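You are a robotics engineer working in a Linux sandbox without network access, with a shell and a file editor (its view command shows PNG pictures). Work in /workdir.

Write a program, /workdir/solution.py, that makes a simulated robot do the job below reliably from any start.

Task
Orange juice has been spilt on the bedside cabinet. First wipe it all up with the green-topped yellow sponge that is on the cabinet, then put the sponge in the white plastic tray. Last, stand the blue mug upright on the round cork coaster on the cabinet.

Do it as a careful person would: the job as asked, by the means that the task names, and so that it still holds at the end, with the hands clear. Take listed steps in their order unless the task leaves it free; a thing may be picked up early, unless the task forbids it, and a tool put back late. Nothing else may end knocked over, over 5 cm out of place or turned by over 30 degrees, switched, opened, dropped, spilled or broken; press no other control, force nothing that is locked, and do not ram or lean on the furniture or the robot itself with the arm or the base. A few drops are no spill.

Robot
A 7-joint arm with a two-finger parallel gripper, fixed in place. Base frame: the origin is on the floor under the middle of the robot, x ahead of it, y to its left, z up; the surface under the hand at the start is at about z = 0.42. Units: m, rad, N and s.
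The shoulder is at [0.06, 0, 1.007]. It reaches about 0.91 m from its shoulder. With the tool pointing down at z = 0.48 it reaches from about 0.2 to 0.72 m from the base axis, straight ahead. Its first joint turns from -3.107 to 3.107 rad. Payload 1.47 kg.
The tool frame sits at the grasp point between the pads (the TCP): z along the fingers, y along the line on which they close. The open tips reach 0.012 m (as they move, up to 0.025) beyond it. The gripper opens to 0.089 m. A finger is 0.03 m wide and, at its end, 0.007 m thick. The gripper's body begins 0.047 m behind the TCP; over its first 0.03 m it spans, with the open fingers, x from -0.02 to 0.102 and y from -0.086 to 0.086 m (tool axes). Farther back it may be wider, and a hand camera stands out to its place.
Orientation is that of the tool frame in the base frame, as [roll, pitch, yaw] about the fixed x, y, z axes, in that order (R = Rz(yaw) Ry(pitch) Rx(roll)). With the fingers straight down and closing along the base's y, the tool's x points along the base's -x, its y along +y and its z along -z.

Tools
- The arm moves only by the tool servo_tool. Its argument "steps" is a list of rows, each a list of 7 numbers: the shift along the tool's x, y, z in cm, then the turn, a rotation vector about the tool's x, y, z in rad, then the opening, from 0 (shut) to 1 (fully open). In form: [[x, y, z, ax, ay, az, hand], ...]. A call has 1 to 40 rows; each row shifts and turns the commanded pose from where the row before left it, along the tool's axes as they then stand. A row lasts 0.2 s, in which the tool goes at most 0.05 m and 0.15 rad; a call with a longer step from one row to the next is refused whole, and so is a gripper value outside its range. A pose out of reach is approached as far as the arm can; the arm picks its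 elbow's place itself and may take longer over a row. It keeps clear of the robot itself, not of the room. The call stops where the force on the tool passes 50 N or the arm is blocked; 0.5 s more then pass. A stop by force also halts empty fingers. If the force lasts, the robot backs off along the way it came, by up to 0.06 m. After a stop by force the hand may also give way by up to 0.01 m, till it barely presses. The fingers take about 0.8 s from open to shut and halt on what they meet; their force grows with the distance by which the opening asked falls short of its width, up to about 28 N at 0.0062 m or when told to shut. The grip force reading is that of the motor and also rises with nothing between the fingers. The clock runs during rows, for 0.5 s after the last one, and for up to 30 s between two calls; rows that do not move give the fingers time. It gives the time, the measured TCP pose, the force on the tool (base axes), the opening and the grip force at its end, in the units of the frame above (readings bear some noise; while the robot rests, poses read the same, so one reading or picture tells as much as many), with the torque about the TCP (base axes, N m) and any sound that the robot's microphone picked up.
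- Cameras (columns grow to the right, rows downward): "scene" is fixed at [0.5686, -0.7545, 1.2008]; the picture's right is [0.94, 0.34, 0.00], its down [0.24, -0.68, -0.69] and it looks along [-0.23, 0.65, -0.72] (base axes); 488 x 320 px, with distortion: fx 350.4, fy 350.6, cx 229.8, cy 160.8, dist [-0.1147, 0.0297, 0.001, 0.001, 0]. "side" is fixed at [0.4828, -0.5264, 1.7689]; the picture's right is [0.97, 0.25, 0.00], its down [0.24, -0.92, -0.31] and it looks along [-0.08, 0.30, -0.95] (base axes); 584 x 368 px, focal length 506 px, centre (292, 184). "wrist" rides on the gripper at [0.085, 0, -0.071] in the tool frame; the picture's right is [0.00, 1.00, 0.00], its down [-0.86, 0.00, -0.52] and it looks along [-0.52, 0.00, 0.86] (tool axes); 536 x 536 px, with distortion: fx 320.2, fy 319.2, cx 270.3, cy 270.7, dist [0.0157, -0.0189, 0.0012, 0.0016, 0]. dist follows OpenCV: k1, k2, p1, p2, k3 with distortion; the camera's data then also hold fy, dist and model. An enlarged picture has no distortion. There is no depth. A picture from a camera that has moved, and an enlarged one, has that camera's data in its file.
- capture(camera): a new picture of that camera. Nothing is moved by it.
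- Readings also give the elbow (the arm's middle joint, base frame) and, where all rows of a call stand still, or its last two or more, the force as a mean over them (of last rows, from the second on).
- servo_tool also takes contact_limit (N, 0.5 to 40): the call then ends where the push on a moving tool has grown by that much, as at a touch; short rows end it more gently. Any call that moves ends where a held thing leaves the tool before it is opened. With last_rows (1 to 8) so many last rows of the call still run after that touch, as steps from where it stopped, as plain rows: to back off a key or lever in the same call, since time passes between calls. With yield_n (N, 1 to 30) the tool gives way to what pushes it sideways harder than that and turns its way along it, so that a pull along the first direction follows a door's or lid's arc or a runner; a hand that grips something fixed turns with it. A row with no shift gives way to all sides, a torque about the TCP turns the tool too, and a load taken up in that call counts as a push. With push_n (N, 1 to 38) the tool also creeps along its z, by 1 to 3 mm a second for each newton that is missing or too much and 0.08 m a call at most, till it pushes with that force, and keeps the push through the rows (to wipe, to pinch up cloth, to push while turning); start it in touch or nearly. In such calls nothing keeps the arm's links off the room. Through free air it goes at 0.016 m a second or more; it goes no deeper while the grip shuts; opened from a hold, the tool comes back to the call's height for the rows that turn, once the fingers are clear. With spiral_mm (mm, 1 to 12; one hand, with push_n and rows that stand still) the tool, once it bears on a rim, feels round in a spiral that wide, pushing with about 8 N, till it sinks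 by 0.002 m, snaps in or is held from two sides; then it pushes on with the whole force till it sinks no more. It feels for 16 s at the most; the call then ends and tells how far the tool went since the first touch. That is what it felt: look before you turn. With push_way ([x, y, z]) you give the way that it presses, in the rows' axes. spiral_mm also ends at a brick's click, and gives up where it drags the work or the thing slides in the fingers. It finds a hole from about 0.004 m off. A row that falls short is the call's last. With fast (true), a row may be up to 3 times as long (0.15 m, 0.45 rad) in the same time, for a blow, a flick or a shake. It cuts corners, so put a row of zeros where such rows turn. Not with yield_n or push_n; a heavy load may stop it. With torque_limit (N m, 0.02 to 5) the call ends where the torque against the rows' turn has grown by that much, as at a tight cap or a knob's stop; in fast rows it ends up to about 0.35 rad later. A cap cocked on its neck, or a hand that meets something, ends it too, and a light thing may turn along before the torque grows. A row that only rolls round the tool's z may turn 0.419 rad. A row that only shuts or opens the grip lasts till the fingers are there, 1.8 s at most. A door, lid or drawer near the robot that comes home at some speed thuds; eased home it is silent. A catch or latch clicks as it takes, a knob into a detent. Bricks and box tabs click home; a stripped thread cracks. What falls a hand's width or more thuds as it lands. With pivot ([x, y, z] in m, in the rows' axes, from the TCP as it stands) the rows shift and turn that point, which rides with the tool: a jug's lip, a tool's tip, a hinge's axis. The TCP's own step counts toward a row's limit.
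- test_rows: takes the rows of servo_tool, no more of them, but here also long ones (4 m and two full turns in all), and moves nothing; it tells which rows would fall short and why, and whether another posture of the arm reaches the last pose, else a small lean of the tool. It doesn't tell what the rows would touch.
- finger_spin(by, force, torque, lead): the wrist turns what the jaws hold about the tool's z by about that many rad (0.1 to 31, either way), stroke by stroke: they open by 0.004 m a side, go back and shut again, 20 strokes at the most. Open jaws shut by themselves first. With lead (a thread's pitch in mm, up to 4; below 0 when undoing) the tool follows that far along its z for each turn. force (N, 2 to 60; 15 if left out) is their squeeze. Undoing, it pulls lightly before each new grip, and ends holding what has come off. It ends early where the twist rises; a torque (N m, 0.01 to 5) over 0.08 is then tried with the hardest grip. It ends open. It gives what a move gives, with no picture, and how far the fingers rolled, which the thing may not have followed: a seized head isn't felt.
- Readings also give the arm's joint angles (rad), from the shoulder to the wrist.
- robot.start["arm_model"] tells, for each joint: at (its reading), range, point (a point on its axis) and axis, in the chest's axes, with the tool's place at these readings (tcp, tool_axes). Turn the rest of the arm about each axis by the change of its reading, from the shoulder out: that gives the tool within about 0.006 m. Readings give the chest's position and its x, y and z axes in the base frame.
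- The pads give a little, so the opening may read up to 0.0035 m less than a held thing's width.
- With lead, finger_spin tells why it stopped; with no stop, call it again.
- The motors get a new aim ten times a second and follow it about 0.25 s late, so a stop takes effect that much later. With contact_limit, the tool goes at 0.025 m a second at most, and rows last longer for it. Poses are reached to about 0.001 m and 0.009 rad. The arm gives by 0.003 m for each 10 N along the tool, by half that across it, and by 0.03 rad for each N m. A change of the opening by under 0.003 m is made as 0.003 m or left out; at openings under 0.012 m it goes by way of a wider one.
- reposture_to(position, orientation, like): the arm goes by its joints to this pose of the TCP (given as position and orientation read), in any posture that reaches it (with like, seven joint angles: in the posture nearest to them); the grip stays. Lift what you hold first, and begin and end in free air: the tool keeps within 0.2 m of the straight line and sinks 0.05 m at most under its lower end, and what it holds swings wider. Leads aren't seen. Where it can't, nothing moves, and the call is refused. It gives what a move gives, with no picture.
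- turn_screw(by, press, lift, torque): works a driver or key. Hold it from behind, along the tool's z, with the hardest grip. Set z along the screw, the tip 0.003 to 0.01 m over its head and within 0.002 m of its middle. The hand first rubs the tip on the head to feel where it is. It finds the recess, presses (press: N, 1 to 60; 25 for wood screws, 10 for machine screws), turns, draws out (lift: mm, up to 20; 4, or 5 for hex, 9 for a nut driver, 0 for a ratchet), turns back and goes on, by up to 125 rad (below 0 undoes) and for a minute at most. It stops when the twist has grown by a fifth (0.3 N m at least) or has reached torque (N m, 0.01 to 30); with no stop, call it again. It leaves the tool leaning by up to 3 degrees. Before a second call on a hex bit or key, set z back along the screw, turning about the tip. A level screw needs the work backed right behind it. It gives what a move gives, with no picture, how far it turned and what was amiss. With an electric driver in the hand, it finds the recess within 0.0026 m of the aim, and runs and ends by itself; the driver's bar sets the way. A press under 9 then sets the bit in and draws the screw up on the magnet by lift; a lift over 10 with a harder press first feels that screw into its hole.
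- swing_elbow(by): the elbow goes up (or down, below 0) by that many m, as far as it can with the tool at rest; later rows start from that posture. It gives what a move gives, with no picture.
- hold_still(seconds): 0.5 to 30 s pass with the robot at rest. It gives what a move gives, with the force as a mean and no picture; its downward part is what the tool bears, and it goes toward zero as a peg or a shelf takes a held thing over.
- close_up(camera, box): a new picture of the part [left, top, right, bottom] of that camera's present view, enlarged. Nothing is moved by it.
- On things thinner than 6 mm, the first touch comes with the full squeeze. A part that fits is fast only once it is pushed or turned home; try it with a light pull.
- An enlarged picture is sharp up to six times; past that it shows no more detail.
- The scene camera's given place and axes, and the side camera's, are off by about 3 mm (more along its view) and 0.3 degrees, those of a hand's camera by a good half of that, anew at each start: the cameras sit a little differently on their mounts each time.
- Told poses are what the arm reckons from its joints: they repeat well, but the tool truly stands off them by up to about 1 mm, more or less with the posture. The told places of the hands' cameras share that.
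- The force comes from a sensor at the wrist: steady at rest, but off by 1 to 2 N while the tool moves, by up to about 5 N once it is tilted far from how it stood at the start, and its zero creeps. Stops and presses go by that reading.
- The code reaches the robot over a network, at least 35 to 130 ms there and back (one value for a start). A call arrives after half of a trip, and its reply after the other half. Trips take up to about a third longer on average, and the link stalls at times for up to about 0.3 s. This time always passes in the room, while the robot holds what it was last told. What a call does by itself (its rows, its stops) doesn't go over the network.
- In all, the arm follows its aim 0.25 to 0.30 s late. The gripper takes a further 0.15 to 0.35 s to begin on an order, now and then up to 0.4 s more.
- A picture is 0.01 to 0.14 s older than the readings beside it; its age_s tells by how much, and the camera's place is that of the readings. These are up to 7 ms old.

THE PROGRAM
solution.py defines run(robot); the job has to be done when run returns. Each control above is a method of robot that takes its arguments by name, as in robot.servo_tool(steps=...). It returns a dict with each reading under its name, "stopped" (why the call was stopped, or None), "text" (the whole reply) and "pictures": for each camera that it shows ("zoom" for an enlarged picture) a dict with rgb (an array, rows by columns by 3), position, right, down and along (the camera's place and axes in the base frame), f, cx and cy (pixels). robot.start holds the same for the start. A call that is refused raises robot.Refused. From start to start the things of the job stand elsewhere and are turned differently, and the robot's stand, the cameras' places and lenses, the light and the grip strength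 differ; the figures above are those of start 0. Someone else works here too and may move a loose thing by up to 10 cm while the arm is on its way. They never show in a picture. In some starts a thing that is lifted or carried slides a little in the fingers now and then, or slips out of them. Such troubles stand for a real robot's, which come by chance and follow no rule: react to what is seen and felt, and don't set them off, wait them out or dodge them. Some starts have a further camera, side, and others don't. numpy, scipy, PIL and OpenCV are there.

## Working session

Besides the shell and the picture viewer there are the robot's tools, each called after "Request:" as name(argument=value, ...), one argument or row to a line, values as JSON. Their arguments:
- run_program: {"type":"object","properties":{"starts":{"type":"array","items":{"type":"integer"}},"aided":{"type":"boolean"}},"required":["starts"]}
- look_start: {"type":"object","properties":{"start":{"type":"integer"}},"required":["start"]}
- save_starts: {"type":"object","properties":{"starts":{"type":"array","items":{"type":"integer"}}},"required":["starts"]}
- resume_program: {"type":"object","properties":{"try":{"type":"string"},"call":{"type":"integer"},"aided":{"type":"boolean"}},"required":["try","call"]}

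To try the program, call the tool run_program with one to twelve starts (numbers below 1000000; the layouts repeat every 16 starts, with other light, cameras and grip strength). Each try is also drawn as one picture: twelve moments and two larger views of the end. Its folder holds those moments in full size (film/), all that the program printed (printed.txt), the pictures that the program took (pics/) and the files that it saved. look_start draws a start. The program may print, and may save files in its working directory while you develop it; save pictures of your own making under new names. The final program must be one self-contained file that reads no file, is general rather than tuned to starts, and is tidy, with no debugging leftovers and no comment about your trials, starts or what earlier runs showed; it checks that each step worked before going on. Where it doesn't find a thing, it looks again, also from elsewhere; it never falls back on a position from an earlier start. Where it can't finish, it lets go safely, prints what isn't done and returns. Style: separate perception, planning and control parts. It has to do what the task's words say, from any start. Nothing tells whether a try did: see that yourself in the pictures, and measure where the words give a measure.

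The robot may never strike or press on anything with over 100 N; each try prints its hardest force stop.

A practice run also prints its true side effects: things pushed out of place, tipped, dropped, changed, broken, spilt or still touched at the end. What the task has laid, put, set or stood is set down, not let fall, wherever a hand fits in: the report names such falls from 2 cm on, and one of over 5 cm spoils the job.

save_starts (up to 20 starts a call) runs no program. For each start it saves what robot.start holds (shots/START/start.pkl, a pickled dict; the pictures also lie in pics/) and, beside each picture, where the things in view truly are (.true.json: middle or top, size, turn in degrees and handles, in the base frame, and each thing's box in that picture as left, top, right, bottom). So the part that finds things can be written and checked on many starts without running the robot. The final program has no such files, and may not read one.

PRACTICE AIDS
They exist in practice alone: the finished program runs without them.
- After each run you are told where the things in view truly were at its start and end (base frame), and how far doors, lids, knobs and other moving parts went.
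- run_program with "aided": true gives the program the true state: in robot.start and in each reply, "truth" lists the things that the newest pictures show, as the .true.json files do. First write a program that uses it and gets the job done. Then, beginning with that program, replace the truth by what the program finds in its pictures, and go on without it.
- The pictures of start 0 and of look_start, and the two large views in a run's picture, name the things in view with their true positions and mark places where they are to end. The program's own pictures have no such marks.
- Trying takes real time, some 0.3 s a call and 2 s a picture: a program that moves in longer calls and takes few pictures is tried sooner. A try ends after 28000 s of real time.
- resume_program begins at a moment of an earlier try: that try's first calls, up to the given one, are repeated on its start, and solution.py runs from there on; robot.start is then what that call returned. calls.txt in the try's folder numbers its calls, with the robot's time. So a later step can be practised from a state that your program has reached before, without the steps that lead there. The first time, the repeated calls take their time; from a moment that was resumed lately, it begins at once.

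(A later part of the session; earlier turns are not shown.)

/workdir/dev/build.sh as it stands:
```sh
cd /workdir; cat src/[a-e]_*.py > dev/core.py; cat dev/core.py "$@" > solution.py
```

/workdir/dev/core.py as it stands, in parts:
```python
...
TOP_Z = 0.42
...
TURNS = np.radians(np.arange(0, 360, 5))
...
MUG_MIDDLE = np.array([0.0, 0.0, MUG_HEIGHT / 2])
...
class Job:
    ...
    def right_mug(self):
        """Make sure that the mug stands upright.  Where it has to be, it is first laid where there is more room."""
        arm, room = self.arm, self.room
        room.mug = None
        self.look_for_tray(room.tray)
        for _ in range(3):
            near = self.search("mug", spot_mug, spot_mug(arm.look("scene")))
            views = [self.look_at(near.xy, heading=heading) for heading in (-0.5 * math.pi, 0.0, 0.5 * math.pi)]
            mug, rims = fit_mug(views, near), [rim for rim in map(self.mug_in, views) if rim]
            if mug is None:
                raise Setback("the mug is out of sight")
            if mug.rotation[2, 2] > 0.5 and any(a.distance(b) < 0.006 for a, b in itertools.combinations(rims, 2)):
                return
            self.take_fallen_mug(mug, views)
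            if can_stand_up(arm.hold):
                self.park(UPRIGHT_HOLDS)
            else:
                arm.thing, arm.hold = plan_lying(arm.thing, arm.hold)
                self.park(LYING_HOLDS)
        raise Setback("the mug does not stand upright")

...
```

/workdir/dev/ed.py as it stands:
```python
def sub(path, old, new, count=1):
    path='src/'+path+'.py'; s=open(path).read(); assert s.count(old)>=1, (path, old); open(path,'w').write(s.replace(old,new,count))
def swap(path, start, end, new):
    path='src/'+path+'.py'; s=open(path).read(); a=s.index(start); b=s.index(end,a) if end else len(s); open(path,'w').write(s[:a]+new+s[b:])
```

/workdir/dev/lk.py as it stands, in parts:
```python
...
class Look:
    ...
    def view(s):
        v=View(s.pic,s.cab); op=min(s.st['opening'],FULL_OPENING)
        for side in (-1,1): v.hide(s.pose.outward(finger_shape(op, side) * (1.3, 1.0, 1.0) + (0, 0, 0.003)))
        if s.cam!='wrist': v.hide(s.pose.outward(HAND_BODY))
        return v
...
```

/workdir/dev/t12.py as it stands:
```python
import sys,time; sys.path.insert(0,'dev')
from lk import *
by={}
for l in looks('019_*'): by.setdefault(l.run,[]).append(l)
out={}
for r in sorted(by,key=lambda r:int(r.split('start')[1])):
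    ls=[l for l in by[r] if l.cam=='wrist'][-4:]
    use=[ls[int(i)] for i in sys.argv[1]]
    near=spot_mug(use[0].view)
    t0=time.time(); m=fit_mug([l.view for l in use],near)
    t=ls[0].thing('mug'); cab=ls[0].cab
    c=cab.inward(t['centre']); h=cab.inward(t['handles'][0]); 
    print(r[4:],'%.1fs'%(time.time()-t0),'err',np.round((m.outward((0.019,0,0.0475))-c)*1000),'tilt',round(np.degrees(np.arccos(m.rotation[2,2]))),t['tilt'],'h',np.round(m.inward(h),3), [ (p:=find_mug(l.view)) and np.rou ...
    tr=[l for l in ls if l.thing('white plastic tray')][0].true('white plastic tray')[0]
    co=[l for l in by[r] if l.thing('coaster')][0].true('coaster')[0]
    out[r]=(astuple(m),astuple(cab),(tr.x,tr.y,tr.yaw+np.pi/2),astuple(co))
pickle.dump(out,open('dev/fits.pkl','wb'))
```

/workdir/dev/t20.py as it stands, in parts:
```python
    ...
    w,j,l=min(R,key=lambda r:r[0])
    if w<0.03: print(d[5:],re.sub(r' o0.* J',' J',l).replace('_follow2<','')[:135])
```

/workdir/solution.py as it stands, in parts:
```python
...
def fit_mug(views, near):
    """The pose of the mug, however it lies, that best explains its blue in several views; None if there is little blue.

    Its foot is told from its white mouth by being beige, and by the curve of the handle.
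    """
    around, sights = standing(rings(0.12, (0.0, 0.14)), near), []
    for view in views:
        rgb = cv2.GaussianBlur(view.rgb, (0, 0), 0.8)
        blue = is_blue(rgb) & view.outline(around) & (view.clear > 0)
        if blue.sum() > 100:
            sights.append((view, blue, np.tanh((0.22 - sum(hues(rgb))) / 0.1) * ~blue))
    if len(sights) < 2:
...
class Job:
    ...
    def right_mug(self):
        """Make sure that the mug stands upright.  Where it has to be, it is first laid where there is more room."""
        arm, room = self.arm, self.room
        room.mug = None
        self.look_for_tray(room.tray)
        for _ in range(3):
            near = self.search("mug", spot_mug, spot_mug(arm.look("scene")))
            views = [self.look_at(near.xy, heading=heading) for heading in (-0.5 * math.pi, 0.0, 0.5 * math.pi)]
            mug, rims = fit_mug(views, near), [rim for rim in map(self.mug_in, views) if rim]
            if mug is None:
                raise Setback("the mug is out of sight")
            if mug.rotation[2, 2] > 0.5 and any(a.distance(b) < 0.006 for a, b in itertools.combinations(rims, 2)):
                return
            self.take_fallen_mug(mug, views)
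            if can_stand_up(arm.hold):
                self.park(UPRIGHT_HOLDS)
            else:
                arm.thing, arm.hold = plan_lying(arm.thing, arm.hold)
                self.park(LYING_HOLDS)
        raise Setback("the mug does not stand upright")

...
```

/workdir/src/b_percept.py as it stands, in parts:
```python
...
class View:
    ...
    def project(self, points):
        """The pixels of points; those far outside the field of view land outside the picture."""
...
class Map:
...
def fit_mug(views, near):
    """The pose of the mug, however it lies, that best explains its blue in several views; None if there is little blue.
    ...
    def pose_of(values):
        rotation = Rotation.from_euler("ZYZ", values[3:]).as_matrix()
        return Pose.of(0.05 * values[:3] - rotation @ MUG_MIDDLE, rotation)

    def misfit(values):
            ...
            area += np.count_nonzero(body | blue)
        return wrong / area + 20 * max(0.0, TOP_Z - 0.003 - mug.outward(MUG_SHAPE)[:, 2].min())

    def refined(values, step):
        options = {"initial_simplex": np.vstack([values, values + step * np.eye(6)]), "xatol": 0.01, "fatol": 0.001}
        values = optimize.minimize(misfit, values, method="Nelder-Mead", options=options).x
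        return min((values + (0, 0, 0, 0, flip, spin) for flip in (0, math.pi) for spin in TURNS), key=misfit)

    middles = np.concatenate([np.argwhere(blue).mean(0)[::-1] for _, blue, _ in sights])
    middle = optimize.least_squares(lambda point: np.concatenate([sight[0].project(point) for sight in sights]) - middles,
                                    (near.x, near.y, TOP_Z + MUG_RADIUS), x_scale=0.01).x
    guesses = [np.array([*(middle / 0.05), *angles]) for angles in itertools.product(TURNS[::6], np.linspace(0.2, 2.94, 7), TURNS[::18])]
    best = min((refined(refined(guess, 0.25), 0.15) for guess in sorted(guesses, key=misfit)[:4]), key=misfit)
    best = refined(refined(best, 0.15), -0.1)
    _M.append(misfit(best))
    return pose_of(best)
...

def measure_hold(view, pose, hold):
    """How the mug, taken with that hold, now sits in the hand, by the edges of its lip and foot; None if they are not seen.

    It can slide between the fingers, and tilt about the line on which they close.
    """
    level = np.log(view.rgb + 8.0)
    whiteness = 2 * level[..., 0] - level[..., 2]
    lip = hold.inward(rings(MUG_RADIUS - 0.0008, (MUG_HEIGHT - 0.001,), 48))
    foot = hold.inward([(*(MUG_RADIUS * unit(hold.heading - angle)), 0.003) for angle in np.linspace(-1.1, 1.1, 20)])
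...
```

```bash
cd /workdir && cat > /tmp/e4.py <<'EOF'
import sys; sys.path.insert(0,'dev')
from ed import *
swap('b_percept','    middles = np.concatenate([np.argwhere','def measure_hold','''    def off_the_blue(point):
        return np.concatenate([view.project(point) - np.argwhere(blue).mean(0)[::-1] for view, blue, _ in sights])

    on_end = np.array([near.x, near.y, TOP_Z + 0.003]) + MUG_MIDDLE
    middle = optimize.least_squares(off_the_blue, on_end, x_scale=0.01).x
    guesses = [np.array([*(point / 0.05), *angles])
               for point, tilts in ((middle, np.linspace(0.2, 2.94, 7)), (on_end, (0.03, 3.11)))
               for angles in itertools.product(TURNS[::6], tilts, TURNS[::18])]
    best = min((refined(refined(guess, 0.25), 0.15) for guess in sorted(guesses, key=misfit)[:4]), key=misfit)
    best = refined(refined(best, 0.15), -0.1)
    _M.append(misfit(best))
    return pose_of(best)
_M=[]


''')
sub('e_job','''            mug, rims = fit_mug(views, near), [rim for rim in map(self.mug_in, views) if rim]
''','''            rims = [rim for rim in map(self.mug_in, views) if rim]
            mug = fit_mug(views, rims[0] if rims else near)
''')
EOF
python3 /tmp/e4.py; sh dev/build.sh; sed -i 's/near=spot_mug(use\[0\].view)/near=find_mug(use[0].view,TOP_Z+0.004) or spot_mug(use[0].view)/; s/^from lk import \*/from lk import *; import core/; s/,t\[.tilt.\],/,t["tilt"],round(core._M[-1],2),/' dev/t12.py; python3 dev/t12.py 012 | cut -c1-100;  python3 dev/t12.py 123 | cut -c1-100
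```

```text
start0 3.9s err [-7.  4. -6.] tilt 3 3 0.66 h [ 0.066 -0.     0.056] [[-0.07, 0.061], [-0.067, 0.059
start1 4.4s err [ 3. -0.  2.] tilt 56 57 0.09 h [0.071 0.002 0.053] [None, None, None, None]
start2 3.8s err [-1.  3. -6.] tilt 89 90 0.09 h [0.076 0.007 0.053] [None, None, None, None]
start3 4.3s err [-3. -1.  1.] tilt 4 2 0.69 h [0.071 0.001 0.053] [[-0.057, -0.051], [-0.053, -0.055
start4 3.6s err [1. 2. 1.] tilt 86 89 0.1 h [ 0.07  -0.001  0.059] [None, None, None, None]
start5 3.4s err [-0. -1.  2.] tilt 86 89 0.09 h [0.07  0.004 0.058] [None, None, None, None]
start6 3.8s err [-2.  0.  3.] tilt 85 89 0.09 h [ 0.07  -0.006  0.053] [None, None, None, None]
start7 3.6s err [-2. -0. -1.] tilt 89 89 0.08 h [0.071 0.    0.056] [None, None, None, None]
start8 3.1s err [ 0. -1.  2.] tilt 86 89 0.09 h [ 0.072 -0.001  0.055] [None, None, None, None]
start9 3.8s err [ 0. -1.  2.] tilt 3 0 0.67 h [0.072 0.    0.053] [[-0.048, -0.176], [-0.049, -0.176
start10 3.2s err [ 1. -1. -3.] tilt 89 89 0.07 h [0.071 0.001 0.056] [None, None, None, None]
start11 3.9s err [ 2. -0. -1.] tilt 58 59 0.11 h [ 0.071 -0.002  0.057] [None, None, None, None]
start0 3.9s err [-3.  1. -5.] tilt 5 3 0.53 h [0.069 0.    0.062] [[-0.07, 0.061], [-0.067, 0.059], 
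start1 4.5s err [ 3. -0.  2.] tilt 56 57 0.07 h [0.071 0.003 0.052] [None, None, None, None]
start2 4.2s err [-1.  3. -7.] tilt 90 90 0.08 h [0.077 0.006 0.052] [None, None, None, None]
start3 4.0s err [ 3. -2. -3.] tilt 4 2 0.65 h [ 0.071 -0.001  0.056] [[-0.057, -0.051], [-0.053, -0.
start4 3.5s err [0. 3. 1.] tilt 86 89 0.11 h [ 0.069 -0.002  0.06 ] [None, None, None, None]
start5 3.2s err [-2. -1.  4.] tilt 96 89 0.09 h [ 0.068 -0.006  0.037] [None, None, None, None]
start6 3.9s err [-3.  0.  2.] tilt 88 89 0.08 h [ 0.07  -0.003  0.053] [None, None, None, None]
start7 3.1s err [-0.  1. -3.] tilt 90 89 0.06 h [0.072 0.001 0.057] [None, None, None, None]
start8 2.9s err [0. 0. 2.] tilt 87 89 0.07 h [0.074 0.001 0.055] [None, None, None, None]
start9 3.8s err [ 1. -2.  9.] tilt 4 0 0.67 h [0.071 0.    0.043] [[-0.048, -0.176], [-0.049, -0.176
start10 2.6s err [ 1. -0. -2.] tilt 89 89 0.05 h [0.072 0.001 0.056] [None, None, None, None]
start11 3.7s err [ 2.  2. -1.] tilt 58 59 0.13 h [ 0.07  -0.001  0.055] [None, None, None, None]
```

```bash
cd /workdir && cat > /tmp/e5.py <<'EOF'
import sys; sys.path.insert(0,'dev')
from ed import *
sub('b_percept','''    best = refined(refined(best, 0.15), -0.1)
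    _M.append(misfit(best))
    return pose_of(best)
_M=[]
''','''    return pose_of(refined(refined(best, 0.15), -0.1))
''')
sub('b_percept','''    guesses = [np.array([*(point''','''    if middle[2] < TOP_Z - 0.03:
        return None
    guesses = [np.array([*(point''')
sub('b_percept','''    """The pose of the mug, however it lies, that best explains its blue in several views; None if there is little blue.

    Its foot''','''    """The pose of the mug, however it lies on the cabinet, that best explains its blue in several views, or None.

    Its foot''')
sub('e_job','the mug is out of sight','the mug is not to be seen on the cabinet')
EOF
python3 /tmp/e5.py; sed -i 's/^_SEED, _RANGE = .*/_SEED, _RANGE = 3, (4, 36)/' dev/drop.py; sh dev/build.sh dev/log.py dev/drop.py; python3 -c "import ast;ast.parse(open('solution.py').read())"
```

```text
(no output)
```

Request:
run_program(
  starts=[2,5,0,3,4,6],
  aided=true,
)

```text
start 2: the program ran to its end; ended at 375 s after 199 calls; force stops 0; side effects: mug tipped; sponge was laid on the spill, not wiped over it; picture: runs/023_start2/film.png
truly, at the start (base frame, m): sponge middle [0.48, 0.1, 0.436]; white plastic tray middle [0.45, -0.09, 0.45], turned -90.0 degrees; mug middle [0.32, -0.398, 0.467], turned -90.0 degrees; coaster top [0.579, 0.163, 0.426], turned 94.0 degrees; room light switch middle [0.637, 0.0, 0.553], turned to 7.0 degrees (shut -7.0, open 7.0); sofa light switch middle [0.637, -0.026, 0.553], turned to 7.0 degrees (shut -7.0, open 7.0); bed light switch middle [0.637, -0.051, 0.553], turned to 7.0 degrees (shut -7.0, open 7.0); reading light switch middle [0.637, -0.077, 0.553], turned to -7.0 degrees (shut -7.0, open 7.0); fan switch middle [0.637, -0.102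, 0.553], turned to -7.0 degrees (shut -7.0, open 7.0); checked cloth middle [0.456, -0.096, 0.429], its own corners [[0.368, 0.008, 0.427], [0.359, -0.011, 0.429], [0.411, 0.008, 0.426], [0.403, 0.014, 0.432]], 26% lying open; coaster middle [0.579, 0.163, 0.423], turned 94.0 degrees
truly, at the end (base frame, m): sponge middle [0.455, -0.068, 0.444]; white plastic tray middle [0.446, -0.09, 0.45], turned -90.0 degrees; mug middle [0.373, -0.069, 0.465], turned 4.0 degrees; coaster top [0.579, 0.163, 0.426], turned 94.0 degrees; checked cloth middle [0.458, -0.085, 0.429], its own corners [[0.381, 0.016, 0.442], [0.376, 0.015, 0.436], [0.429, 0.014, 0.43], [0.427, 0.019, 0.458]], 26% lying open; bed light switch middle [0.637, -0.051, 0.553], turned to 7.0 degrees (shut -7.0, open 7.0); sofa light switch middle [0.637, -0.026, 0.553], turned to 7.0 degrees (shut -7.0, open 7.0); reading light switch middle [0.637, -0.077, 0.553], turned to -7.0 degrees (shut -7.0, open 7.0); room light switch middle [0.637, 0.0, 0.553], turned to 7.0 degrees (shut -7.0, open 7.0); fan switch middle [0.637, -0.102, 0.553], turned to -7.0 degrees (shut -7.0, open 7.0); telephone line plug middle [0.636, -0.134, 0.523], turned -90.0 degrees; coiled handset cord middle [0.414, -0.297, 0.43]; telephone handset middle [0.538, -0.313, 0.466], turned -88.0 degrees; telephone line cord middle [0.605, -0.217, 0.435]; coaster middle [0.579, 0.163, 0.423], turned 94.0 degrees; star key middle [0.473, -0.363, 0.45], slid to -0.0 (shut 0.0, open 0.002)
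truly, parts that move: room light switch turns from -7 (shut) to 7 (open) degrees: 7 at the start, 7 to 7 on the way, 7 at the end; sofa light switch turns from -7 (shut) to 7 (open) degrees: 7 at the start, 7 to 7 on the way, 7 at the end; bed light switch turns from -7 (shut) to 7 (open) degrees: 7 at the start, 7 to 7 on the way, 7 at the end; reading light switch turns from -7 (shut) to 7 (open) degrees: -7 at the start, -7 to -7 on the way, -7 at the end; fan switch turns from -7 (shut) to 7 (open) degrees: -7 at the start, -7 to -7 on the way, -7 at the end; upper bedside drawer slides from 0 (shut) to 260 (open) mm: 0 at the start, 0 to 0 on the way, 0 at the end; redial key slides from 0 (shut) to 2 (open) mm: -0 at the start, -0 to -0 on the way, -0 at the end; eight key slides from 0 (shut) to 2 (open) mm: -0 at the start, -0 to -0 on the way, -0 at the end
DROPPED near [-0.07  -0.117  0.589]
Setback: the arm let it fall
Setback: the fingers met something at the mug
Setback: the fingers met something at the mug
Setback: there is no room to take the fallen mug
Setback: there is no room to take the fallen mug
Setback: there is no room to take the fallen mug
Setback: there is no room to take the fallen mug
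Setback: there is no room to take the fallen mug
Not done: standing the mug on the coaster

start 5: the program ran to its end; ended at 1233 s after 507 calls; force stops 0; side effects: sponge was laid on the spill, not wiped over it; picture: runs/023_start5/film.png
truly, at the start (base frame, m): sponge middle [0.43, 0.1, 0.436]; white plastic tray middle [0.4, -0.09, 0.45], turned -90.0 degrees; mug middle [0.277, -0.383, 0.467], turned -9.0 degrees; coaster top [0.437, 0.221, 0.426], turned -86.0 degrees; room light switch middle [0.587, 0.0, 0.553], turned to 7.0 degrees (shut -7.0, open 7.0); sofa light switch middle [0.587, -0.026, 0.553], turned to 7.0 degrees (shut -7.0, open 7.0); bed light switch middle [0.587, -0.051, 0.553], turned to 7.0 degrees (shut -7.0, open 7.0); reading light switch middle [0.587, -0.077, 0.553], turned to -7.0 degrees (shut -7.0, open 7.0); fan switch middle [0.587, -0.102, 0.553], turned to -7.0 degrees (shut -7.0, open 7.0); coaster middle [0.437, 0.221, 0.423], turned -86.0 degrees; telephone line plug middle [0.586, -0.134, 0.523], turned -90.0 degrees; checked cloth middle [0.406, -0.096, 0.429], its own corners [[0.318, 0.008, 0.427], [0.309, -0.011, 0.429], [0.361, 0.008, 0.426], [0.353, 0.014, 0.432]], 26% lying open; telephone line cord middle [0.555, -0.217, 0.435]
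truly, at the end (base frame, m): sponge middle [0.399, -0.092, 0.444]; white plastic tray middle [0.402, -0.101, 0.45], turned -86.0 degrees; mug middle [0.419, 0.23, 0.473], turned 155.0 degrees; coaster top [0.437, 0.221, 0.426], turned -86.0 degrees; coaster middle [0.437, 0.221, 0.423], turned -86.0 degrees; room light switch middle [0.587, 0.0, 0.553], turned to 7.0 degrees (shut -7.0, open 7.0); sofa light switch middle [0.587, -0.026, 0.553], turned to 7.0 degrees (shut -7.0, open 7.0); bed light switch middle [0.587, -0.051, 0.553], turned to 7.0 degrees (shut -7.0, open 7.0); reading light switch middle [0.587, -0.077, 0.553], turned to -7.0 degrees (shut -7.0, open 7.0); fan switch middle [0.587, -0.102, 0.553], turned to -7.0 degrees (shut -7.0, open 7.0); checked cloth middle [0.409, -0.106, 0.429], its own corners [[0.315, -0.006, 0.427], [0.307, -0.026, 0.428], [0.358, -0.004, 0.426], [0.348, 0.0, 0.432]], 26% lying open
truly, parts that move: room light switch turns from -7 (shut) to 7 (open) degrees: 7 at the start, 7 to 7 on the way, 7 at the end; sofa light switch turns from -7 (shut) to 7 (open) degrees: 7 at the start, 7 to 7 on the way, 7 at the end; bed light switch turns from -7 (shut) to 7 (open) degrees: 7 at the start, 7 to 7 on the way, 7 at the end; reading light switch turns from -7 (shut) to 7 (open) degrees: -7 at the start, -7 to -7 on the way, -7 at the end; fan switch turns from -7 (shut) to 7 (open) degrees: -7 at the start, -7 to -7 on the way, -7 at the end; lower bedside drawer slides from 0 (shut) to 260 (open) mm: 0 at the start, 0 to 0 on the way, 0 at the end; star key slides from 0 (shut) to 2 (open) mm: -0 at the start, -0 to -0 on the way, -0 at the end; zero key slides from 0 (shut) to 2 (open) mm: -0 at the start, -0 to -0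 on the way, -0 at the end
DROPPED near [-0.07   0.175  0.59 ]
Setback: the arm let it fall
Setback: the mug is not where it was
Setback: the mug does not stand upright
Setback: the mug does not stand upright
Setback: the mug does not stand upright
Done: the juice is wiped up, the sponge is in the tray and the mug stands on the coaster.

start 0: the program ran to its end; ended at 767 s after 367 calls; force stops 0; side effects: coaster tipped; coaster was pushed out of place; sponge was laid on the spill, not wiped over it; picture: runs/023_start0/film.png
truly, at the start (base frame, m): sponge middle [0.53, 0.1, 0.436]; white plastic tray middle [0.5, -0.09, 0.45], turned -90.0 degrees; mug middle [0.398, -0.405, 0.467], turned 13.0 degrees; coaster top [0.635, 0.146, 0.426], turned 97.0 degrees; room light switch middle [0.687, 0.0, 0.553], turned to 7.0 degrees (shut -7.0, open 7.0); sofa light switch middle [0.687, -0.025, 0.553], turned to 7.0 degrees (shut -7.0, open 7.0); bed light switch middle [0.687, -0.051, 0.553], turned to 7.0 degrees (shut -7.0, open 7.0); reading light switch middle [0.687, -0.076, 0.553], turned to -7.0 degrees (shut -7.0, open 7.0); coaster middle [0.635, 0.146, 0.423], turned 97.0 degrees; fan switch middle [0.687, -0.102, 0.553], turned to -7.0 degrees (shut -7.0, open 7.0); checked cloth middle [0.506, -0.096, 0.429], its own corners [[0.418, 0.008, 0.427], [0.409, -0.011, 0.429], [0.461, 0.008, 0.426], [0.453, 0.014, 0.432]], 26% lying open; telephone line plug middle [0.686, -0.134, 0.523], turned -90.0 degrees
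truly, at the end (base frame, m): sponge middle [0.491, -0.113, 0.444]; white plastic tray middle [0.492, -0.126, 0.45], turned -93.0 degrees; mug middle [0.592, 0.154, 0.473], turned 151.0 degrees; coaster top [0.607, 0.146, 0.42], turned 116.0 degrees; room light switch middle [0.687, 0.0, 0.553], turned to 7.0 degrees (shut -7.0, open 7.0); sofa light switch middle [0.687, -0.025, 0.553], turned to 7.0 degrees (shut -7.0, open 7.0); bed light switch middle [0.687, -0.051, 0.553], turned to 7.0 degrees (shut -7.0, open 7.0); coaster middle [0.607, 0.146, 0.423], turned 116.0 degrees; reading light switch middle [0.687, -0.076, 0.553], turned to -7.0 degrees (shut -7.0, open 7.0); fan switch middle [0.687, -0.102, 0.553], turned to -7.0 degrees (shut -7.0, open 7.0); checked cloth middle [0.499, -0.129, 0.428], its own corners [[0.415, -0.02, 0.427], [0.405, -0.038, 0.428], [0.458, -0.022, 0.426], [0.449, -0.02, 0.433]], 26% lying open
truly, parts that move: room light switch turns from -7 (shut) to 7 (open) degrees: 7 at the start, 7 to 7 on the way, 7 at the end; sofa light switch turns from -7 (shut) to 7 (open) degrees: 7 at the start, 7 to 7 on the way, 7 at the end; bed light switch turns from -7 (shut) to 7 (open) degrees: 7 at the start, 7 to 7 on the way, 7 at the end; reading light switch turns from -7 (shut) to 7 (open) degrees: -7 at the start, -7 to -7 on the way, -7 at the end; fan switch turns from -7 (shut) to 7 (open) degrees: -7 at the start, -7 to -7 on the way, -7 at the end; star key slides from 0 (shut) to 2 (open) mm: -0 at the start, -0 to -0 on the way, -0 at the end; four key slides from 0 (shut) to 2 (open) mm: -0 at the start, -0 to -0 on the way, -0 at the end; one key slides from 0 (shut) to 2 (open) mm: -0 at the start, -0 to -0 on the way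, -0 at the end
Setback: the arm stopped in row 13: the held thing left the tool; the commanded pose is now the measured one
Setback: the mug is not to be seen on the cabinet
Setback: the mug is not where it was
DROPPED near [0.064 0.205 0.593]
Setback: the arm let it fall
Setback: the arm stopped in row 5: the held thing left the tool; the commanded pose is now the measured one
Setback: the arm stopped in row 7: the held thing left the tool; the commanded pose is now the measured one
Done: the juice is wiped up, the sponge is in the tray and the mug stands on the coaster.

start 3: the program ran to its end; ended at 431 s after 221 calls; force stops 0; side effects: mug broken; mug was dropped, not set down; sponge was laid on the spill, not wiped over it; picture: runs/023_start3/film.png
truly, at the start (base frame, m): sponge middle [0.41, 0.552, 0.436]; white plastic tray middle [0.523, 0.396, 0.45], turned -45.0 degrees; mug middle [0.674, 0.097, 0.467], turned -55.0 degrees; coaster top [0.34, 0.674, 0.426], turned 102.0 degrees
truly, at the end (base frame, m): sponge middle [0.517, 0.398, 0.444]; white plastic tray middle [0.523, 0.396, 0.45], turned -45.0 degrees; mug middle [6.225, 4.98, -60.042], turned 0.0 degrees; coaster top [0.34, 0.674, 0.426], turned 102.0 degrees; redial key middle [0.776, 0.184, 0.45], slid to -0.0 (shut 0.0, open 0.002); hash key middle [0.758, 0.195, 0.45], slid to -0.0 (shut 0.0, open 0.002); mute key middle [0.789, 0.198, 0.452], slid to -0.0 (shut 0.0, open 0.002); nine key middle [0.769, 0.207, 0.451], slid to -0.0 (shut 0.0, open 0.002); zero key middle [0.745, 0.208, 0.45], slid to -0.0 (shut 0.0, open 0.002); flash key middle [0.803, 0.213, 0.455], slid to -0.0 (shut 0.0, open 0.002); six key middle [0.78, 0.218, 0.453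], slid to -0.0 (shut 0.0, open 0.002); eight key middle [0.756, 0.219, 0.451], slid to -0.0 (shut 0.0, open 0.002); star key middle [0.732, 0.22, 0.45], slid to -0.0 (shut 0.0, open 0.002); five key middle [0.767, 0.231, 0.453], slid to -0.0 (shut 0.0, open 0.002); three key middle [0.791, 0.23, 0.455], slid to -0.0 (shut 0.0, open 0.002); seven key middle [0.743, 0.231, 0.451], slid to -0.0 (shut 0.0, open 0.002)
truly, parts that move: room light switch turns from -7 (shut) to 7 (open) degrees: 7 at the start, 7 to 7 on the way, 7 at the end; sofa light switch turns from -7 (shut) to 7 (open) degrees: 7 at the start, 7 to 7 on the way, 7 at the end; bed light switch turns from -7 (shut) to 7 (open) degrees: 7 at the start, 7 to 7 on the way, 7 at the end; reading light switch turns from -7 (shut) to 7 (open) degrees: -7 at the start, -7 to -7 on the way, -7 at the end; fan switch turns from -7 (shut) to 7 (open) degrees: -7 at the start, -7 to -7 on the way, -7 at the end; lower bedside drawer slides from 0 (shut) to 260 (open) mm: 0 at the start, 0 to 0 on the way, 0 at the end; four key slides from 0 (shut) to 2 (open) mm: -0 at the start, -0 to -0 on the way, -0 at the end; one key slides from 0 (shut) to 2 (open) mm: -0 at the start, -0 to -0 on the way, -0 at the end
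DROPPED near [-0.063 -0.249  0.587]
Setback: the arm let it fall
Setback: the mug is not to be seen on the cabinet
Setback: the mug is not to be seen on the cabinet
Setback: the mug is not to be seen on the cabinet
Setback: the mug is not to be seen on the cabinet
Setback: the mug is not to be seen on the cabinet
Setback: the mug is not to be seen on the cabinet
Setback: the mug is not to be seen on the cabinet
Not done: standing the mug on the coaster

start 4: the program ran to its end; ended at 294 s after 136 calls; force stops 0; side effects: sponge was laid on the spill, not wiped over it; picture: runs/023_start4/film.png
truly, at the start (base frame, m): sponge middle [0.398, 0.1, 0.436]; white plastic tray middle [0.4, -0.09, 0.45], turned -90.0 degrees; mug middle [0.27, -0.398, 0.467], turned -90.0 degrees; coaster top [0.545, 0.232, 0.426], turned 129.0 degrees; fan switch middle [0.587, -0.102, 0.553], turned to -7.0 degrees (shut -7.0, open 7.0); telephone line plug middle [0.586, -0.134, 0.523], turned -90.0 degrees; reading light switch middle [0.587, -0.077, 0.553], turned to -7.0 degrees (shut -7.0, open 7.0); bed light switch middle [0.587, -0.051, 0.553], turned to 7.0 degrees (shut -7.0, open 7.0); telephone handset middle [0.488, -0.313, 0.466], turned -88.0 degrees; sofa light switch middle [0.587, -0.026, 0.553], turned to 7.0 degrees (shut -7.0, open 7.0); one key middle [0.47, -0.361, 0.455], slid to -0.0 (shut 0.0, open 0.002); room light switch middle [0.587, 0.0, 0.553], turned to 7.0 degrees (shut -7.0, open 7.0); four key middle [0.454, -0.362, 0.453], slid to -0.0 (shut 0.0, open 0.002); telephone line cord middle [0.555, -0.217, 0.435]; seven key middle [0.439, -0.362, 0.451], slid to -0.0 (shut 0.0, open 0.002); star key middle [0.423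, -0.363, 0.45], slid to -0.0 (shut 0.0, open 0.002)
truly, at the end (base frame, m): sponge middle [0.398, -0.077, 0.444]; white plastic tray middle [0.4, -0.084, 0.45], turned -92.0 degrees; mug middle [0.379, 0.227, 0.467], turned 155.0 degrees; coaster top [0.545, 0.232, 0.426], turned 129.0 degrees; room light switch middle [0.587, 0.0, 0.553], turned to 7.0 degrees (shut -7.0, open 7.0); sofa light switch middle [0.587, -0.026, 0.553], turned to 7.0 degrees (shut -7.0, open 7.0); bed light switch middle [0.587, -0.051, 0.553], turned to 7.0 degrees (shut -7.0, open 7.0); reading light switch middle [0.587, -0.077, 0.553], turned to -7.0 degrees (shut -7.0, open 7.0); fan switch middle [0.587, -0.102, 0.553], turned to -7.0 degrees (shut -7.0, open 7.0); checked cloth middle [0.406, -0.09, 0.429], its own corners [[0.321, 0.018, 0.427], [0.311, -0.001, 0.428], [0.364, 0.015, 0.426], [0.356, 0.022, 0.432]], 26% lying open; coaster middle [0.545, 0.232, 0.423], turned 129.0 degrees; upper bedside drawer middle [0.366, 0.015, 0.285], slid to 0.0 (shut 0.0, open 0.26); telephone line cord middle [0.555, -0.217, 0.435]
truly, parts that move: fan switch turns from -7 (shut) to 7 (open) degrees: -7 at the start, -7 to -7 on the way, -7 at the end; reading light switch turns from -7 (shut) to 7 (open) degrees: -7 at the start, -7 to -7 on the way, -7 at the end; bed light switch turns from -7 (shut) to 7 (open) degrees: 7 at the start, 7 to 7 on the way, 7 at the end; sofa light switch turns from -7 (shut) to 7 (open) degrees: 7 at the start, 7 to 7 on the way, 7 at the end; one key slides from 0 (shut) to 2 (open) mm: -0 at the start, -0 to -0 on the way, -0 at the end; room light switch turns from -7 (shut) to 7 (open) degrees: 7 at the start, 7 to 7 on the way, 7 at the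 end; four key slides from 0 (shut) to 2 (open) mm: -0 at the start, -0 to -0 on the way, -0 at the end; seven key slides from 0 (shut) to 2 (open) mm: -0 at the start, -0 to -0 on the way, -0 at the end
DROPPED near [ 0.    -0.197  0.595]
Setback: the arm let it fall
Setback: the arm did not get where it was sent
Setback: the arm did not get where it was sent
Setback: the arm did not get where it was sent
Setback: the arm did not get where it was sent
Setback: the arm did not get where it was sent
Setback: the arm did not get where it was sent
Setback: the arm did not get where it was sent
Not done: putting the sponge in the tray; standing the mug on the coaster

start 6: the program ran to its end; ended at 172 s after 103 calls; force stops 0; side effects: mug tipped; mug was dropped, not set down; sponge was laid on the spill, not wiped over it; mug was let fall 9 cm into its place; picture: runs/023_start6/film.png
truly, at the start (base frame, m): sponge middle [0.493, 0.102, 0.436]; white plastic tray middle [0.45, -0.09, 0.45], turned -90.0 degrees; mug middle [0.32, -0.398, 0.467], turned -90.0 degrees; coaster top [0.538, 0.242, 0.426], turned 160.0 degrees; fan switch middle [0.637, -0.102, 0.553], turned to -7.0 degrees (shut -7.0, open 7.0); reading light switch middle [0.637, -0.077, 0.553], turned to -7.0 degrees (shut -7.0, open 7.0); bed light switch middle [0.637, -0.051, 0.553], turned to 7.0 degrees (shut -7.0, open 7.0); telephone line plug middle [0.636, -0.134, 0.523], turned -90.0 degrees; sofa light switch middle [0.637, -0.026, 0.553], turned to 7.0 degrees (shut -7.0, open 7.0); checked cloth middle [0.456, -0.096, 0.429], its own corners [[0.368, 0.008, 0.427], [0.359, -0.011, 0.429], [0.411, 0.008, 0.426], [0.403, 0.014, 0.432]], 26% lying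 open; room light switch middle [0.637, 0.0, 0.553], turned to 7.0 degrees (shut -7.0, open 7.0); telephone handset middle [0.538, -0.313, 0.466], turned -88.0 degrees; coiled handset cord middle [0.414, -0.297, 0.43]; star key middle [0.473, -0.363, 0.45], slid to -0.0 (shut 0.0, open 0.002); seven key middle [0.489, -0.362, 0.451], slid to -0.0 (shut 0.0, open 0.002); four key middle [0.504, -0.362, 0.453], slid to -0.0 (shut 0.0, open 0.002)
truly, at the end (base frame, m): sponge middle [0.456, -0.086, 0.445]; white plastic tray middle [0.45, -0.079, 0.45], turned -90.0 degrees; mug middle [0.414, -0.017, 0.471], turned -178.0 degrees; coaster top [0.538, 0.242, 0.426], turned 160.0 degrees; checked cloth middle [0.458, -0.094, 0.429], its own corners [[0.365, 0.01, 0.427], [0.359, -0.01, 0.429], [0.411, 0.008, 0.426], [0.402, 0.014, 0.431]], 26% lying open; bed light switch middle [0.637, -0.051, 0.553], turned to 7.0 degrees (shut -7.0, open 7.0); reading light switch middle [0.637, -0.077, 0.553], turned to -7.0 degrees (shut -7.0, open 7.0); sofa light switch middle [0.637, -0.026, 0.553], turned to 7.0 degrees (shut -7.0, open 7.0); fan switch middle [0.637, -0.102, 0.553], turned to -7.0 degrees (shut -7.0, open 7.0); room light switch middle [0.637, 0.0, 0.553], turned to 7.0 degrees (shut -7.0, open 7.0); telephone line cord middle [0.605, -0.217, 0.435]; telephone handset middle [0.538, -0.313, 0.466], turned -88.0 degrees; coiled handset cord middle [0.414, -0.297, 0.43]; upper bedside drawer middle [0.416, 0.015, 0.285], slid to 0.0 (shut 0.0, open 0.26); four key middle [0.504, -0.362, 0.453], slid to -0.0 (shut 0.0, open 0.002); seven key middle [0.489, -0.362, 0.451], slid to -0.0 (shut 0.0, open 0.002)
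truly, parts that move: fan switch turns from -7 (shut) to 7 (open) degrees: -7 at the start, -7 to -7 on the way, -7 at the end; reading light switch turns from -7 (shut) to 7 (open) degrees: -7 at the start, -7 to -7 on the way, -7 at the end; bed light switch turns from -7 (shut) to 7 (open) degrees: 7 at the start, 7 to 7 on the way, 7 at the end; sofa light switch turns from -7 (shut) to 7 (open) degrees: 7 at the start, 7 to 7 on the way, 7 at the end; room light switch turns from -7 (shut) to 7 (open) degrees: 7 at the start, 7 to 7 on the way, 7 at the end; star key slides from 0 (shut) to 2 (open) mm: -0 at the start, -0 to -0 on the way, -0 at the end; seven key slides from 0 (shut) to 2 (open) mm: -0 at the start, -0 to -0 on the way, -0 at the end; four key slides from 0 (shut) to 2 (open) mm: -0 at the start, -0 to -0 on the way, -0 at the end
DROPPED near [-0.07  -0.053  0.588]
Setback: the arm let it fall
Setback: the arm stopped in row 5: the arm was blocked (hand on something outside); the commanded pose is now the measured one
Setback: the arm stopped in row 3: the arm was blocked (hand on something outside); the commanded pose is now the measured one
Setback: the arm stopped in row 3: the arm was blocked (hand on something outside); the commanded pose is now the measured one
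Setback: the arm stopped in row 3: the arm was blocked (hand on something outside); the commanded pose is now the measured one
Setback: the arm stopped in row 3: the arm was blocked (hand on something outside); the commanded pose is now the measured one
Setback: the arm stopped in row 3: the arm was blocked (hand on something outside); the commanded pose is now the measured one
Setback: the arm stopped in row 3: the arm was blocked (hand on something outside); the commanded pose is now the measured one
Not done: standing the mug on the coaster
```

```bash
cd /workdir && show(){ sed -n "$2" runs/$1/log.txt | sed 's/_follow2<//; s/; the commanded pose is now the measured one//; s/: the force on the tool changed by.*//' | cut -c1-175; }; grep -n "left the tool" runs/023_start0/log.txt | grep -v PRINT | cut -c1-60; show 023_start0 '44,62p'
```

```text
49:44 t75 _follow2<move<lift_mug n13 [-0.065 -0.245 0.590 h3
299:256 t532 _follow2<move<lift_mug n10 [-0.009 0.239 0.530 
326:281 t593 _follow2<move<lift_mug n10 [-0.018 0.224 0.539 
39 t65 feel<reach_round n10 [-0.115 -0.332 0.540 h37 l-0.20] o0.0887 g0 F[0.1, 0.1, -0.1] J[-0.7, 1.1, -0.2, 1.8, -0.2, 0.3, -1.2] W0.096 
40 look<close_in<take_mug wrist 
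41 t69 feel<reach_round n15 [-0.115 -0.332 0.484 h37 l-0.20] o0.0887 g0 F[0.0, 0.0, 0.0] J[-0.7, 1.3, -0.2, 1.7, -0.2, 0.3, -1.2] W0.046 
42 t71 grip<lift_mug n3 [-0.115 -0.332 0.484 h37 l-0.20] o0.0768 g28 F[0.6, -0.2, 0.1] J[-0.7, 1.3, -0.2, 1.7, -0.2, 0.3, -1.2] W0.047 
43 look<check_hold<lift_mug wrist hold [0.0, 0.0, 0.065, 0.436, -0.2, 0.0]
44 t75 move<lift_mug n13 [-0.065 -0.245 0.590 h37 l-0.20] o0.0639 g1 F[0.0, -0.1, -0.2] J[-0.5, 0.9, -0.2, 2.0, -0.2, 0.3, -1.1] W0.162 stopped in row 13: the held thing left 
      truth mug [-0.064, -0.353, 0.456] -4.0 tilt 88
PRINT Setback: the arm stopped in row 13: the held thing left the tool
45 t77 grip<release n3 [-0.065 -0.245 0.590 h37 l-0.20] o0.0884 g0 F[-0.1, -0.1, -0.2] J[-0.5, 0.9, -0.2, 2.0, -0.2, 0.3, -1.1] W0.162 
      MOVED mug [-0.05, -0.355, 0.45] -1.0 tilt 90
46 t81 move<travel n16 [-0.000 0.010 0.711 h37 l-0.00] o0.0884 g0 F[0.1, -0.2, -0.3] J[-0.2, 0.4, 0.0, 2.3, -0.1, 0.4, -0.8] W0.229 
47 t82 move<travel n4 [0.026 0.012 0.710 h37 l0.00] o0.0884 g0 F[0.1, 0.0, -0.2] J[-0.2, 0.5, 0.1, 2.2, -0.0, 0.4, -0.8] W0.202 
48 look<look_at<search wrist 
49 look<right_mug<stand_mug scene 
50 t85 move<travel n8 [0.039 -0.101 0.710 h37 l0.00] o0.0884 g0 F[0.1, 0.0, -0.5] J[-0.4, 0.6, 0.0, 2.1, -0.0, 0.5, -1.0] W0.176 
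51 t88 move<travel n12 [-0.040 -0.334 0.711 h37 l-0.00] o0.0884 g0 F[0.1, -0.1, -0.2] J[-0.8, 0.7, 0.0, 1.8, -0.0, 0.6, -1.4] W0.224 
52 look<look_at<search wrist 
53 t94 move<travel n24 [-0.040 -0.260 0.709 h-90 l-0.00] o0.0884 g0 F[0.0, -0.3, -0.4] J[-0.3, 0.7, -0.4, 2.0, 0.5, 0.6, 0.5] W0.210 
54 t95 straighten<travel<look_at n0 [-0.039 -0.260 0.710 h-90 l-0.00] o0.0884 g0 F[0.4, 0.0, 0.0] J[-0.5, 0.6, -0.2, 2.0, 0.2, 0.5, 0.7] W0.221 
```

```bash
cd /workdir && show(){ sed -n "$2" runs/$1/log.txt | sed 's/_follow2<//; s/; the commanded pose is now the measured one//; s/: the force on the tool changed by.*//; s/ o0.* J/ J/' | cut -c1-175; }; n=$(grep -n "did not get" runs/023_start4/log.txt | head -1 | cut -d: -f1); show 023_start4 "$((n-22)),$((n+8))p" | grep -v truth; echo; n=$(grep -n "was blocked" runs/023_start6/log.txt | head -1 | cut -d: -f1); show 023_start6 "$((n-14)),$((n+8))p"
```

```text
110 t250 grip<release n3 [0.000 0.295 0.499 h-80 l-1.00] J[-0.7, 2.1, 1.0, 1.2, 2.7, -0.8, -2.0] W0.026 
111 t253 feel<set_down n14 [0.001 0.294 0.549 h-80 l-1.00] J[-0.8, 1.9, 0.9, 1.4, 2.7, -0.7, -1.9] W0.030 
112 look<right_mug<stand_mug scene 
113 t256 move<travel n8 [0.000 0.294 0.711 h-80 l-1.00] J[-0.9, 1.5, 1.1, 1.9, 2.6, -0.6, -1.5] W0.041 
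114 t259 move<travel n11 [-0.024 0.291 0.710 h-80 l-0.01] J[0.2, 0.7, 0.5, 2.0, 2.6, -0.6, -0.6] W0.088 
115 look<look_at<search wrist 
116 t260 move<travel n3 [-0.024 0.291 0.710 h-80 l-0.01] J[0.2, 0.7, 0.5, 2.0, 2.6, -0.6, -0.6] W0.089 
117 t261 straighten<travel<look_at n0 [-0.024 0.291 0.710 h-80 l-0.01] J[0.0, 0.7, 0.8, 2.1, 2.3, -0.7, -0.3] W0.116 
118 t262 straighten<travel<look_at n0 [-0.025 0.291 0.710 h-80 l-0.00] J[-0.1, 0.9, 1.0, 2.1, 2.0, -0.8, -0.1] W0.135 
119 t263 straighten<travel<look_at n0 [-0.025 0.291 0.710 h-80 l-0.00] J[-0.1, 0.9, 1.0, 2.1, 2.0, -0.8, -0.1] W0.136 
120 t265 move<travel n5 [-0.051 0.297 0.710 h-90 l0.00] J[-0.1, 0.8, 1.0, 2.2, 2.0, -0.7, 0.1] W0.166 
121 look<look_at<right_mug wrist 
122 t270 move<travel n18 [-0.040 0.261 0.710 h0 l-0.01] J[-0.3, 1.0, 1.2, 2.3, 1.8, -0.9, -1.4] W0.158 
123 t270 straighten<travel<look_at n0 [-0.040 0.261 0.710 h-0 l-0.01] J[-0.3, 1.0, 1.2, 2.3, 1.8, -0.9, -1.4] W0.158 
124 t272 move<travel n6 [-0.021 0.327 0.710 h0 l0.00] J[-0.1, 1.1, 1.1, 2.0, 1.9, -1.0, -1.4] W0.136 
125 look<look_at<right_mug wrist 
126 t277 move<travel n19 [-0.040 0.260 0.710 h90 l-0.00] J[-0.4, 1.1, 1.3, 2.3, 1.7, -1.1, -2.9] W0.161 
127 t278 straighten<travel<look_at n0 [-0.040 0.260 0.710 h90 l-0.00] J[-0.4, 1.1, 1.2, 2.3, 1.7, -1.0, -2.9] W0.161 
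128 t280 move<travel n7 [-0.051 0.357 0.710 h90 l-0.00] J[-0.1, 1.2, 1.2, 2.1, 1.8, -1.1, -2.8] W0.172 
129 look<look_at<right_mug wrist 
130 t287 move<travel n15 [-0.006 0.217 0.711 h89 l0.00] J[-0.6, 1.5, 1.4, 2.3, 1.5, -1.4, -3.1] W0.124 
     TEXT out of reach, approached as far as the arm can: row 7 (row 7: joint 7 at its end (1 is at the shoulder); short by 0.018 m and 0.017 rad)
PRINT Setback: the arm did not get where it was sent
131 t288 move<travel n10 [-0.004 0.212 0.712 h89 l0.00] J[-0.6, 1.4, 1.4, 2.3, 1.5, -1.4, -3.1] W0.124 
     TEXT out of reach, approached as far as the arm can: row 2 (row 2: joint 7 at its end (1 is at the shoulder); short by 0.013 m and 0.017 rad)
PRINT Setback: the arm did not get where it was sent
132 t289 move<travel n10 [-0.002 0.206 0.712 h88 l0.00] J[-0.7, 1.5, 1.4, 2.3, 1.5, -1.4, -3.1] W0.123 
     TEXT out of reach, approached as far as the arm can: row 2 (row 2: joint 7 at its end (1 is at the shoulder); short by 0.006 m and 0.017 rad)
PRINT Setback: the arm did not get where it was sent
133 t291 move<travel n10 [-0.002 0.181 0.713 h87 l-0.00] J[-0.7, 1.2, 1.3, 2.3, 1.6, -1.2, -3.1] W0.128 
     TEXT out of reach, approached as far as the arm can: row 3 (row 3: joint 7 at its end (1 is at the shoulder); short by 0.01 m and 0.017 rad)

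73 t127 move<travel n7 [-0.088 -0.028 0.711 h90 l-0.00] J[-0.4, 0.2, 0.0, 2.8, -0.0, 0.2, -1.9] W0.175 
74 look<look_at<search wrist 
75 t135 move<travel n33 [-0.070 -0.069 0.710 h-120 l0.60] J[-0.7, 1.1, 0.8, 2.1, 1.8, -1.3, 0.0] W0.101 
76 t136 straighten<travel<close_in n0 [-0.070 -0.069 0.710 h-120 l0.60] J[-0.7, 1.1, 0.8, 2.1, 1.8, -1.3, 0.0] W0.101 
77 t138 move<travel n7 [-0.066 -0.070 0.593 h-120 l0.60] J[-0.6, 1.4, 0.7, 1.8, 1.6, -1.2, 0.1] W0.103 
78 look<close_in<take_mug wrist 
79 t141 feel<reach_round n10 [-0.065 -0.068 0.558 h-119 l0.60] J[-0.5, 1.4, 0.6, 1.8, 1.6, -1.2, 0.1] W0.102 
80 look<close_in<take_mug wrist 
81 t145 feel<reach_round n15 [-0.065 -0.068 0.503 h-120 l0.60] J[-0.5, 1.6, 0.6, 1.6, 1.6, -1.2, 0.0] W0.093 
82 t146 grip<lift_mug n3 [-0.065 -0.068 0.503 h-120 l0.60] J[-0.5, 1.6, 0.6, 1.6, 1.6, -1.2, 0.0] W0.094 
83 look<check_hold<lift_mug wrist hold [0.0, 0.0, 0.075, 0.524, 0.6, 0.0]
84 t151 move<lift_mug n13 [-0.014 0.019 0.600 h-120 l0.60] J[-0.4, 1.5, 0.8, 1.6, 1.8, -1.4, 0.0] W0.045 
      truth mug [-0.028, 0.01, 0.571] -146.0 tilt 2
85 look<check_hold<lift_mug wrist hold [0.0, 0.0, 0.075, 0.524, 0.6, 0.0]
86 t153 move<travel n31 [0.028 0.021 0.600 h-119 l0.60] J[-0.3, 1.6, 0.8, 1.3, 1.8, -1.4, -0.2] W-0.010 stopped in row 5: the arm was blocked (hand on something outside); the
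      truth mug [0.013, 0.012, 0.57] -145.0 tilt 3
PRINT Setback: the arm stopped in row 5: the arm was blocked (hand on something outside)
87 look<check_hold<recover wrist hold [0.0, 0.0, 0.075, 0.524, 0.6, 0.0]
88 t155 move<travel n29 [0.028 0.021 0.598 h-118 l0.60] J[-0.3, 1.6, 0.8, 1.2, 1.8, -1.4, -0.2] W-0.011 stopped in row 3: the arm was blocked (hand on something outside); the
PRINT Setback: the arm stopped in row 3: the arm was blocked (hand on something outside)
89 look<check_hold<recover wrist hold [0.0, 0.0, 0.075, 0.524, 0.6, 0.0]
90 t157 move<travel n29 [0.027 0.023 0.596 h-118 l0.60] J[-0.3, 1.6, 0.8, 1.2, 1.8, -1.4, -0.2] W-0.011 stopped in row 3: the arm was blocked (hand on something outside); the
PRINT Setback: the arm stopped in row 3: the arm was blocked (hand on something outside)
```

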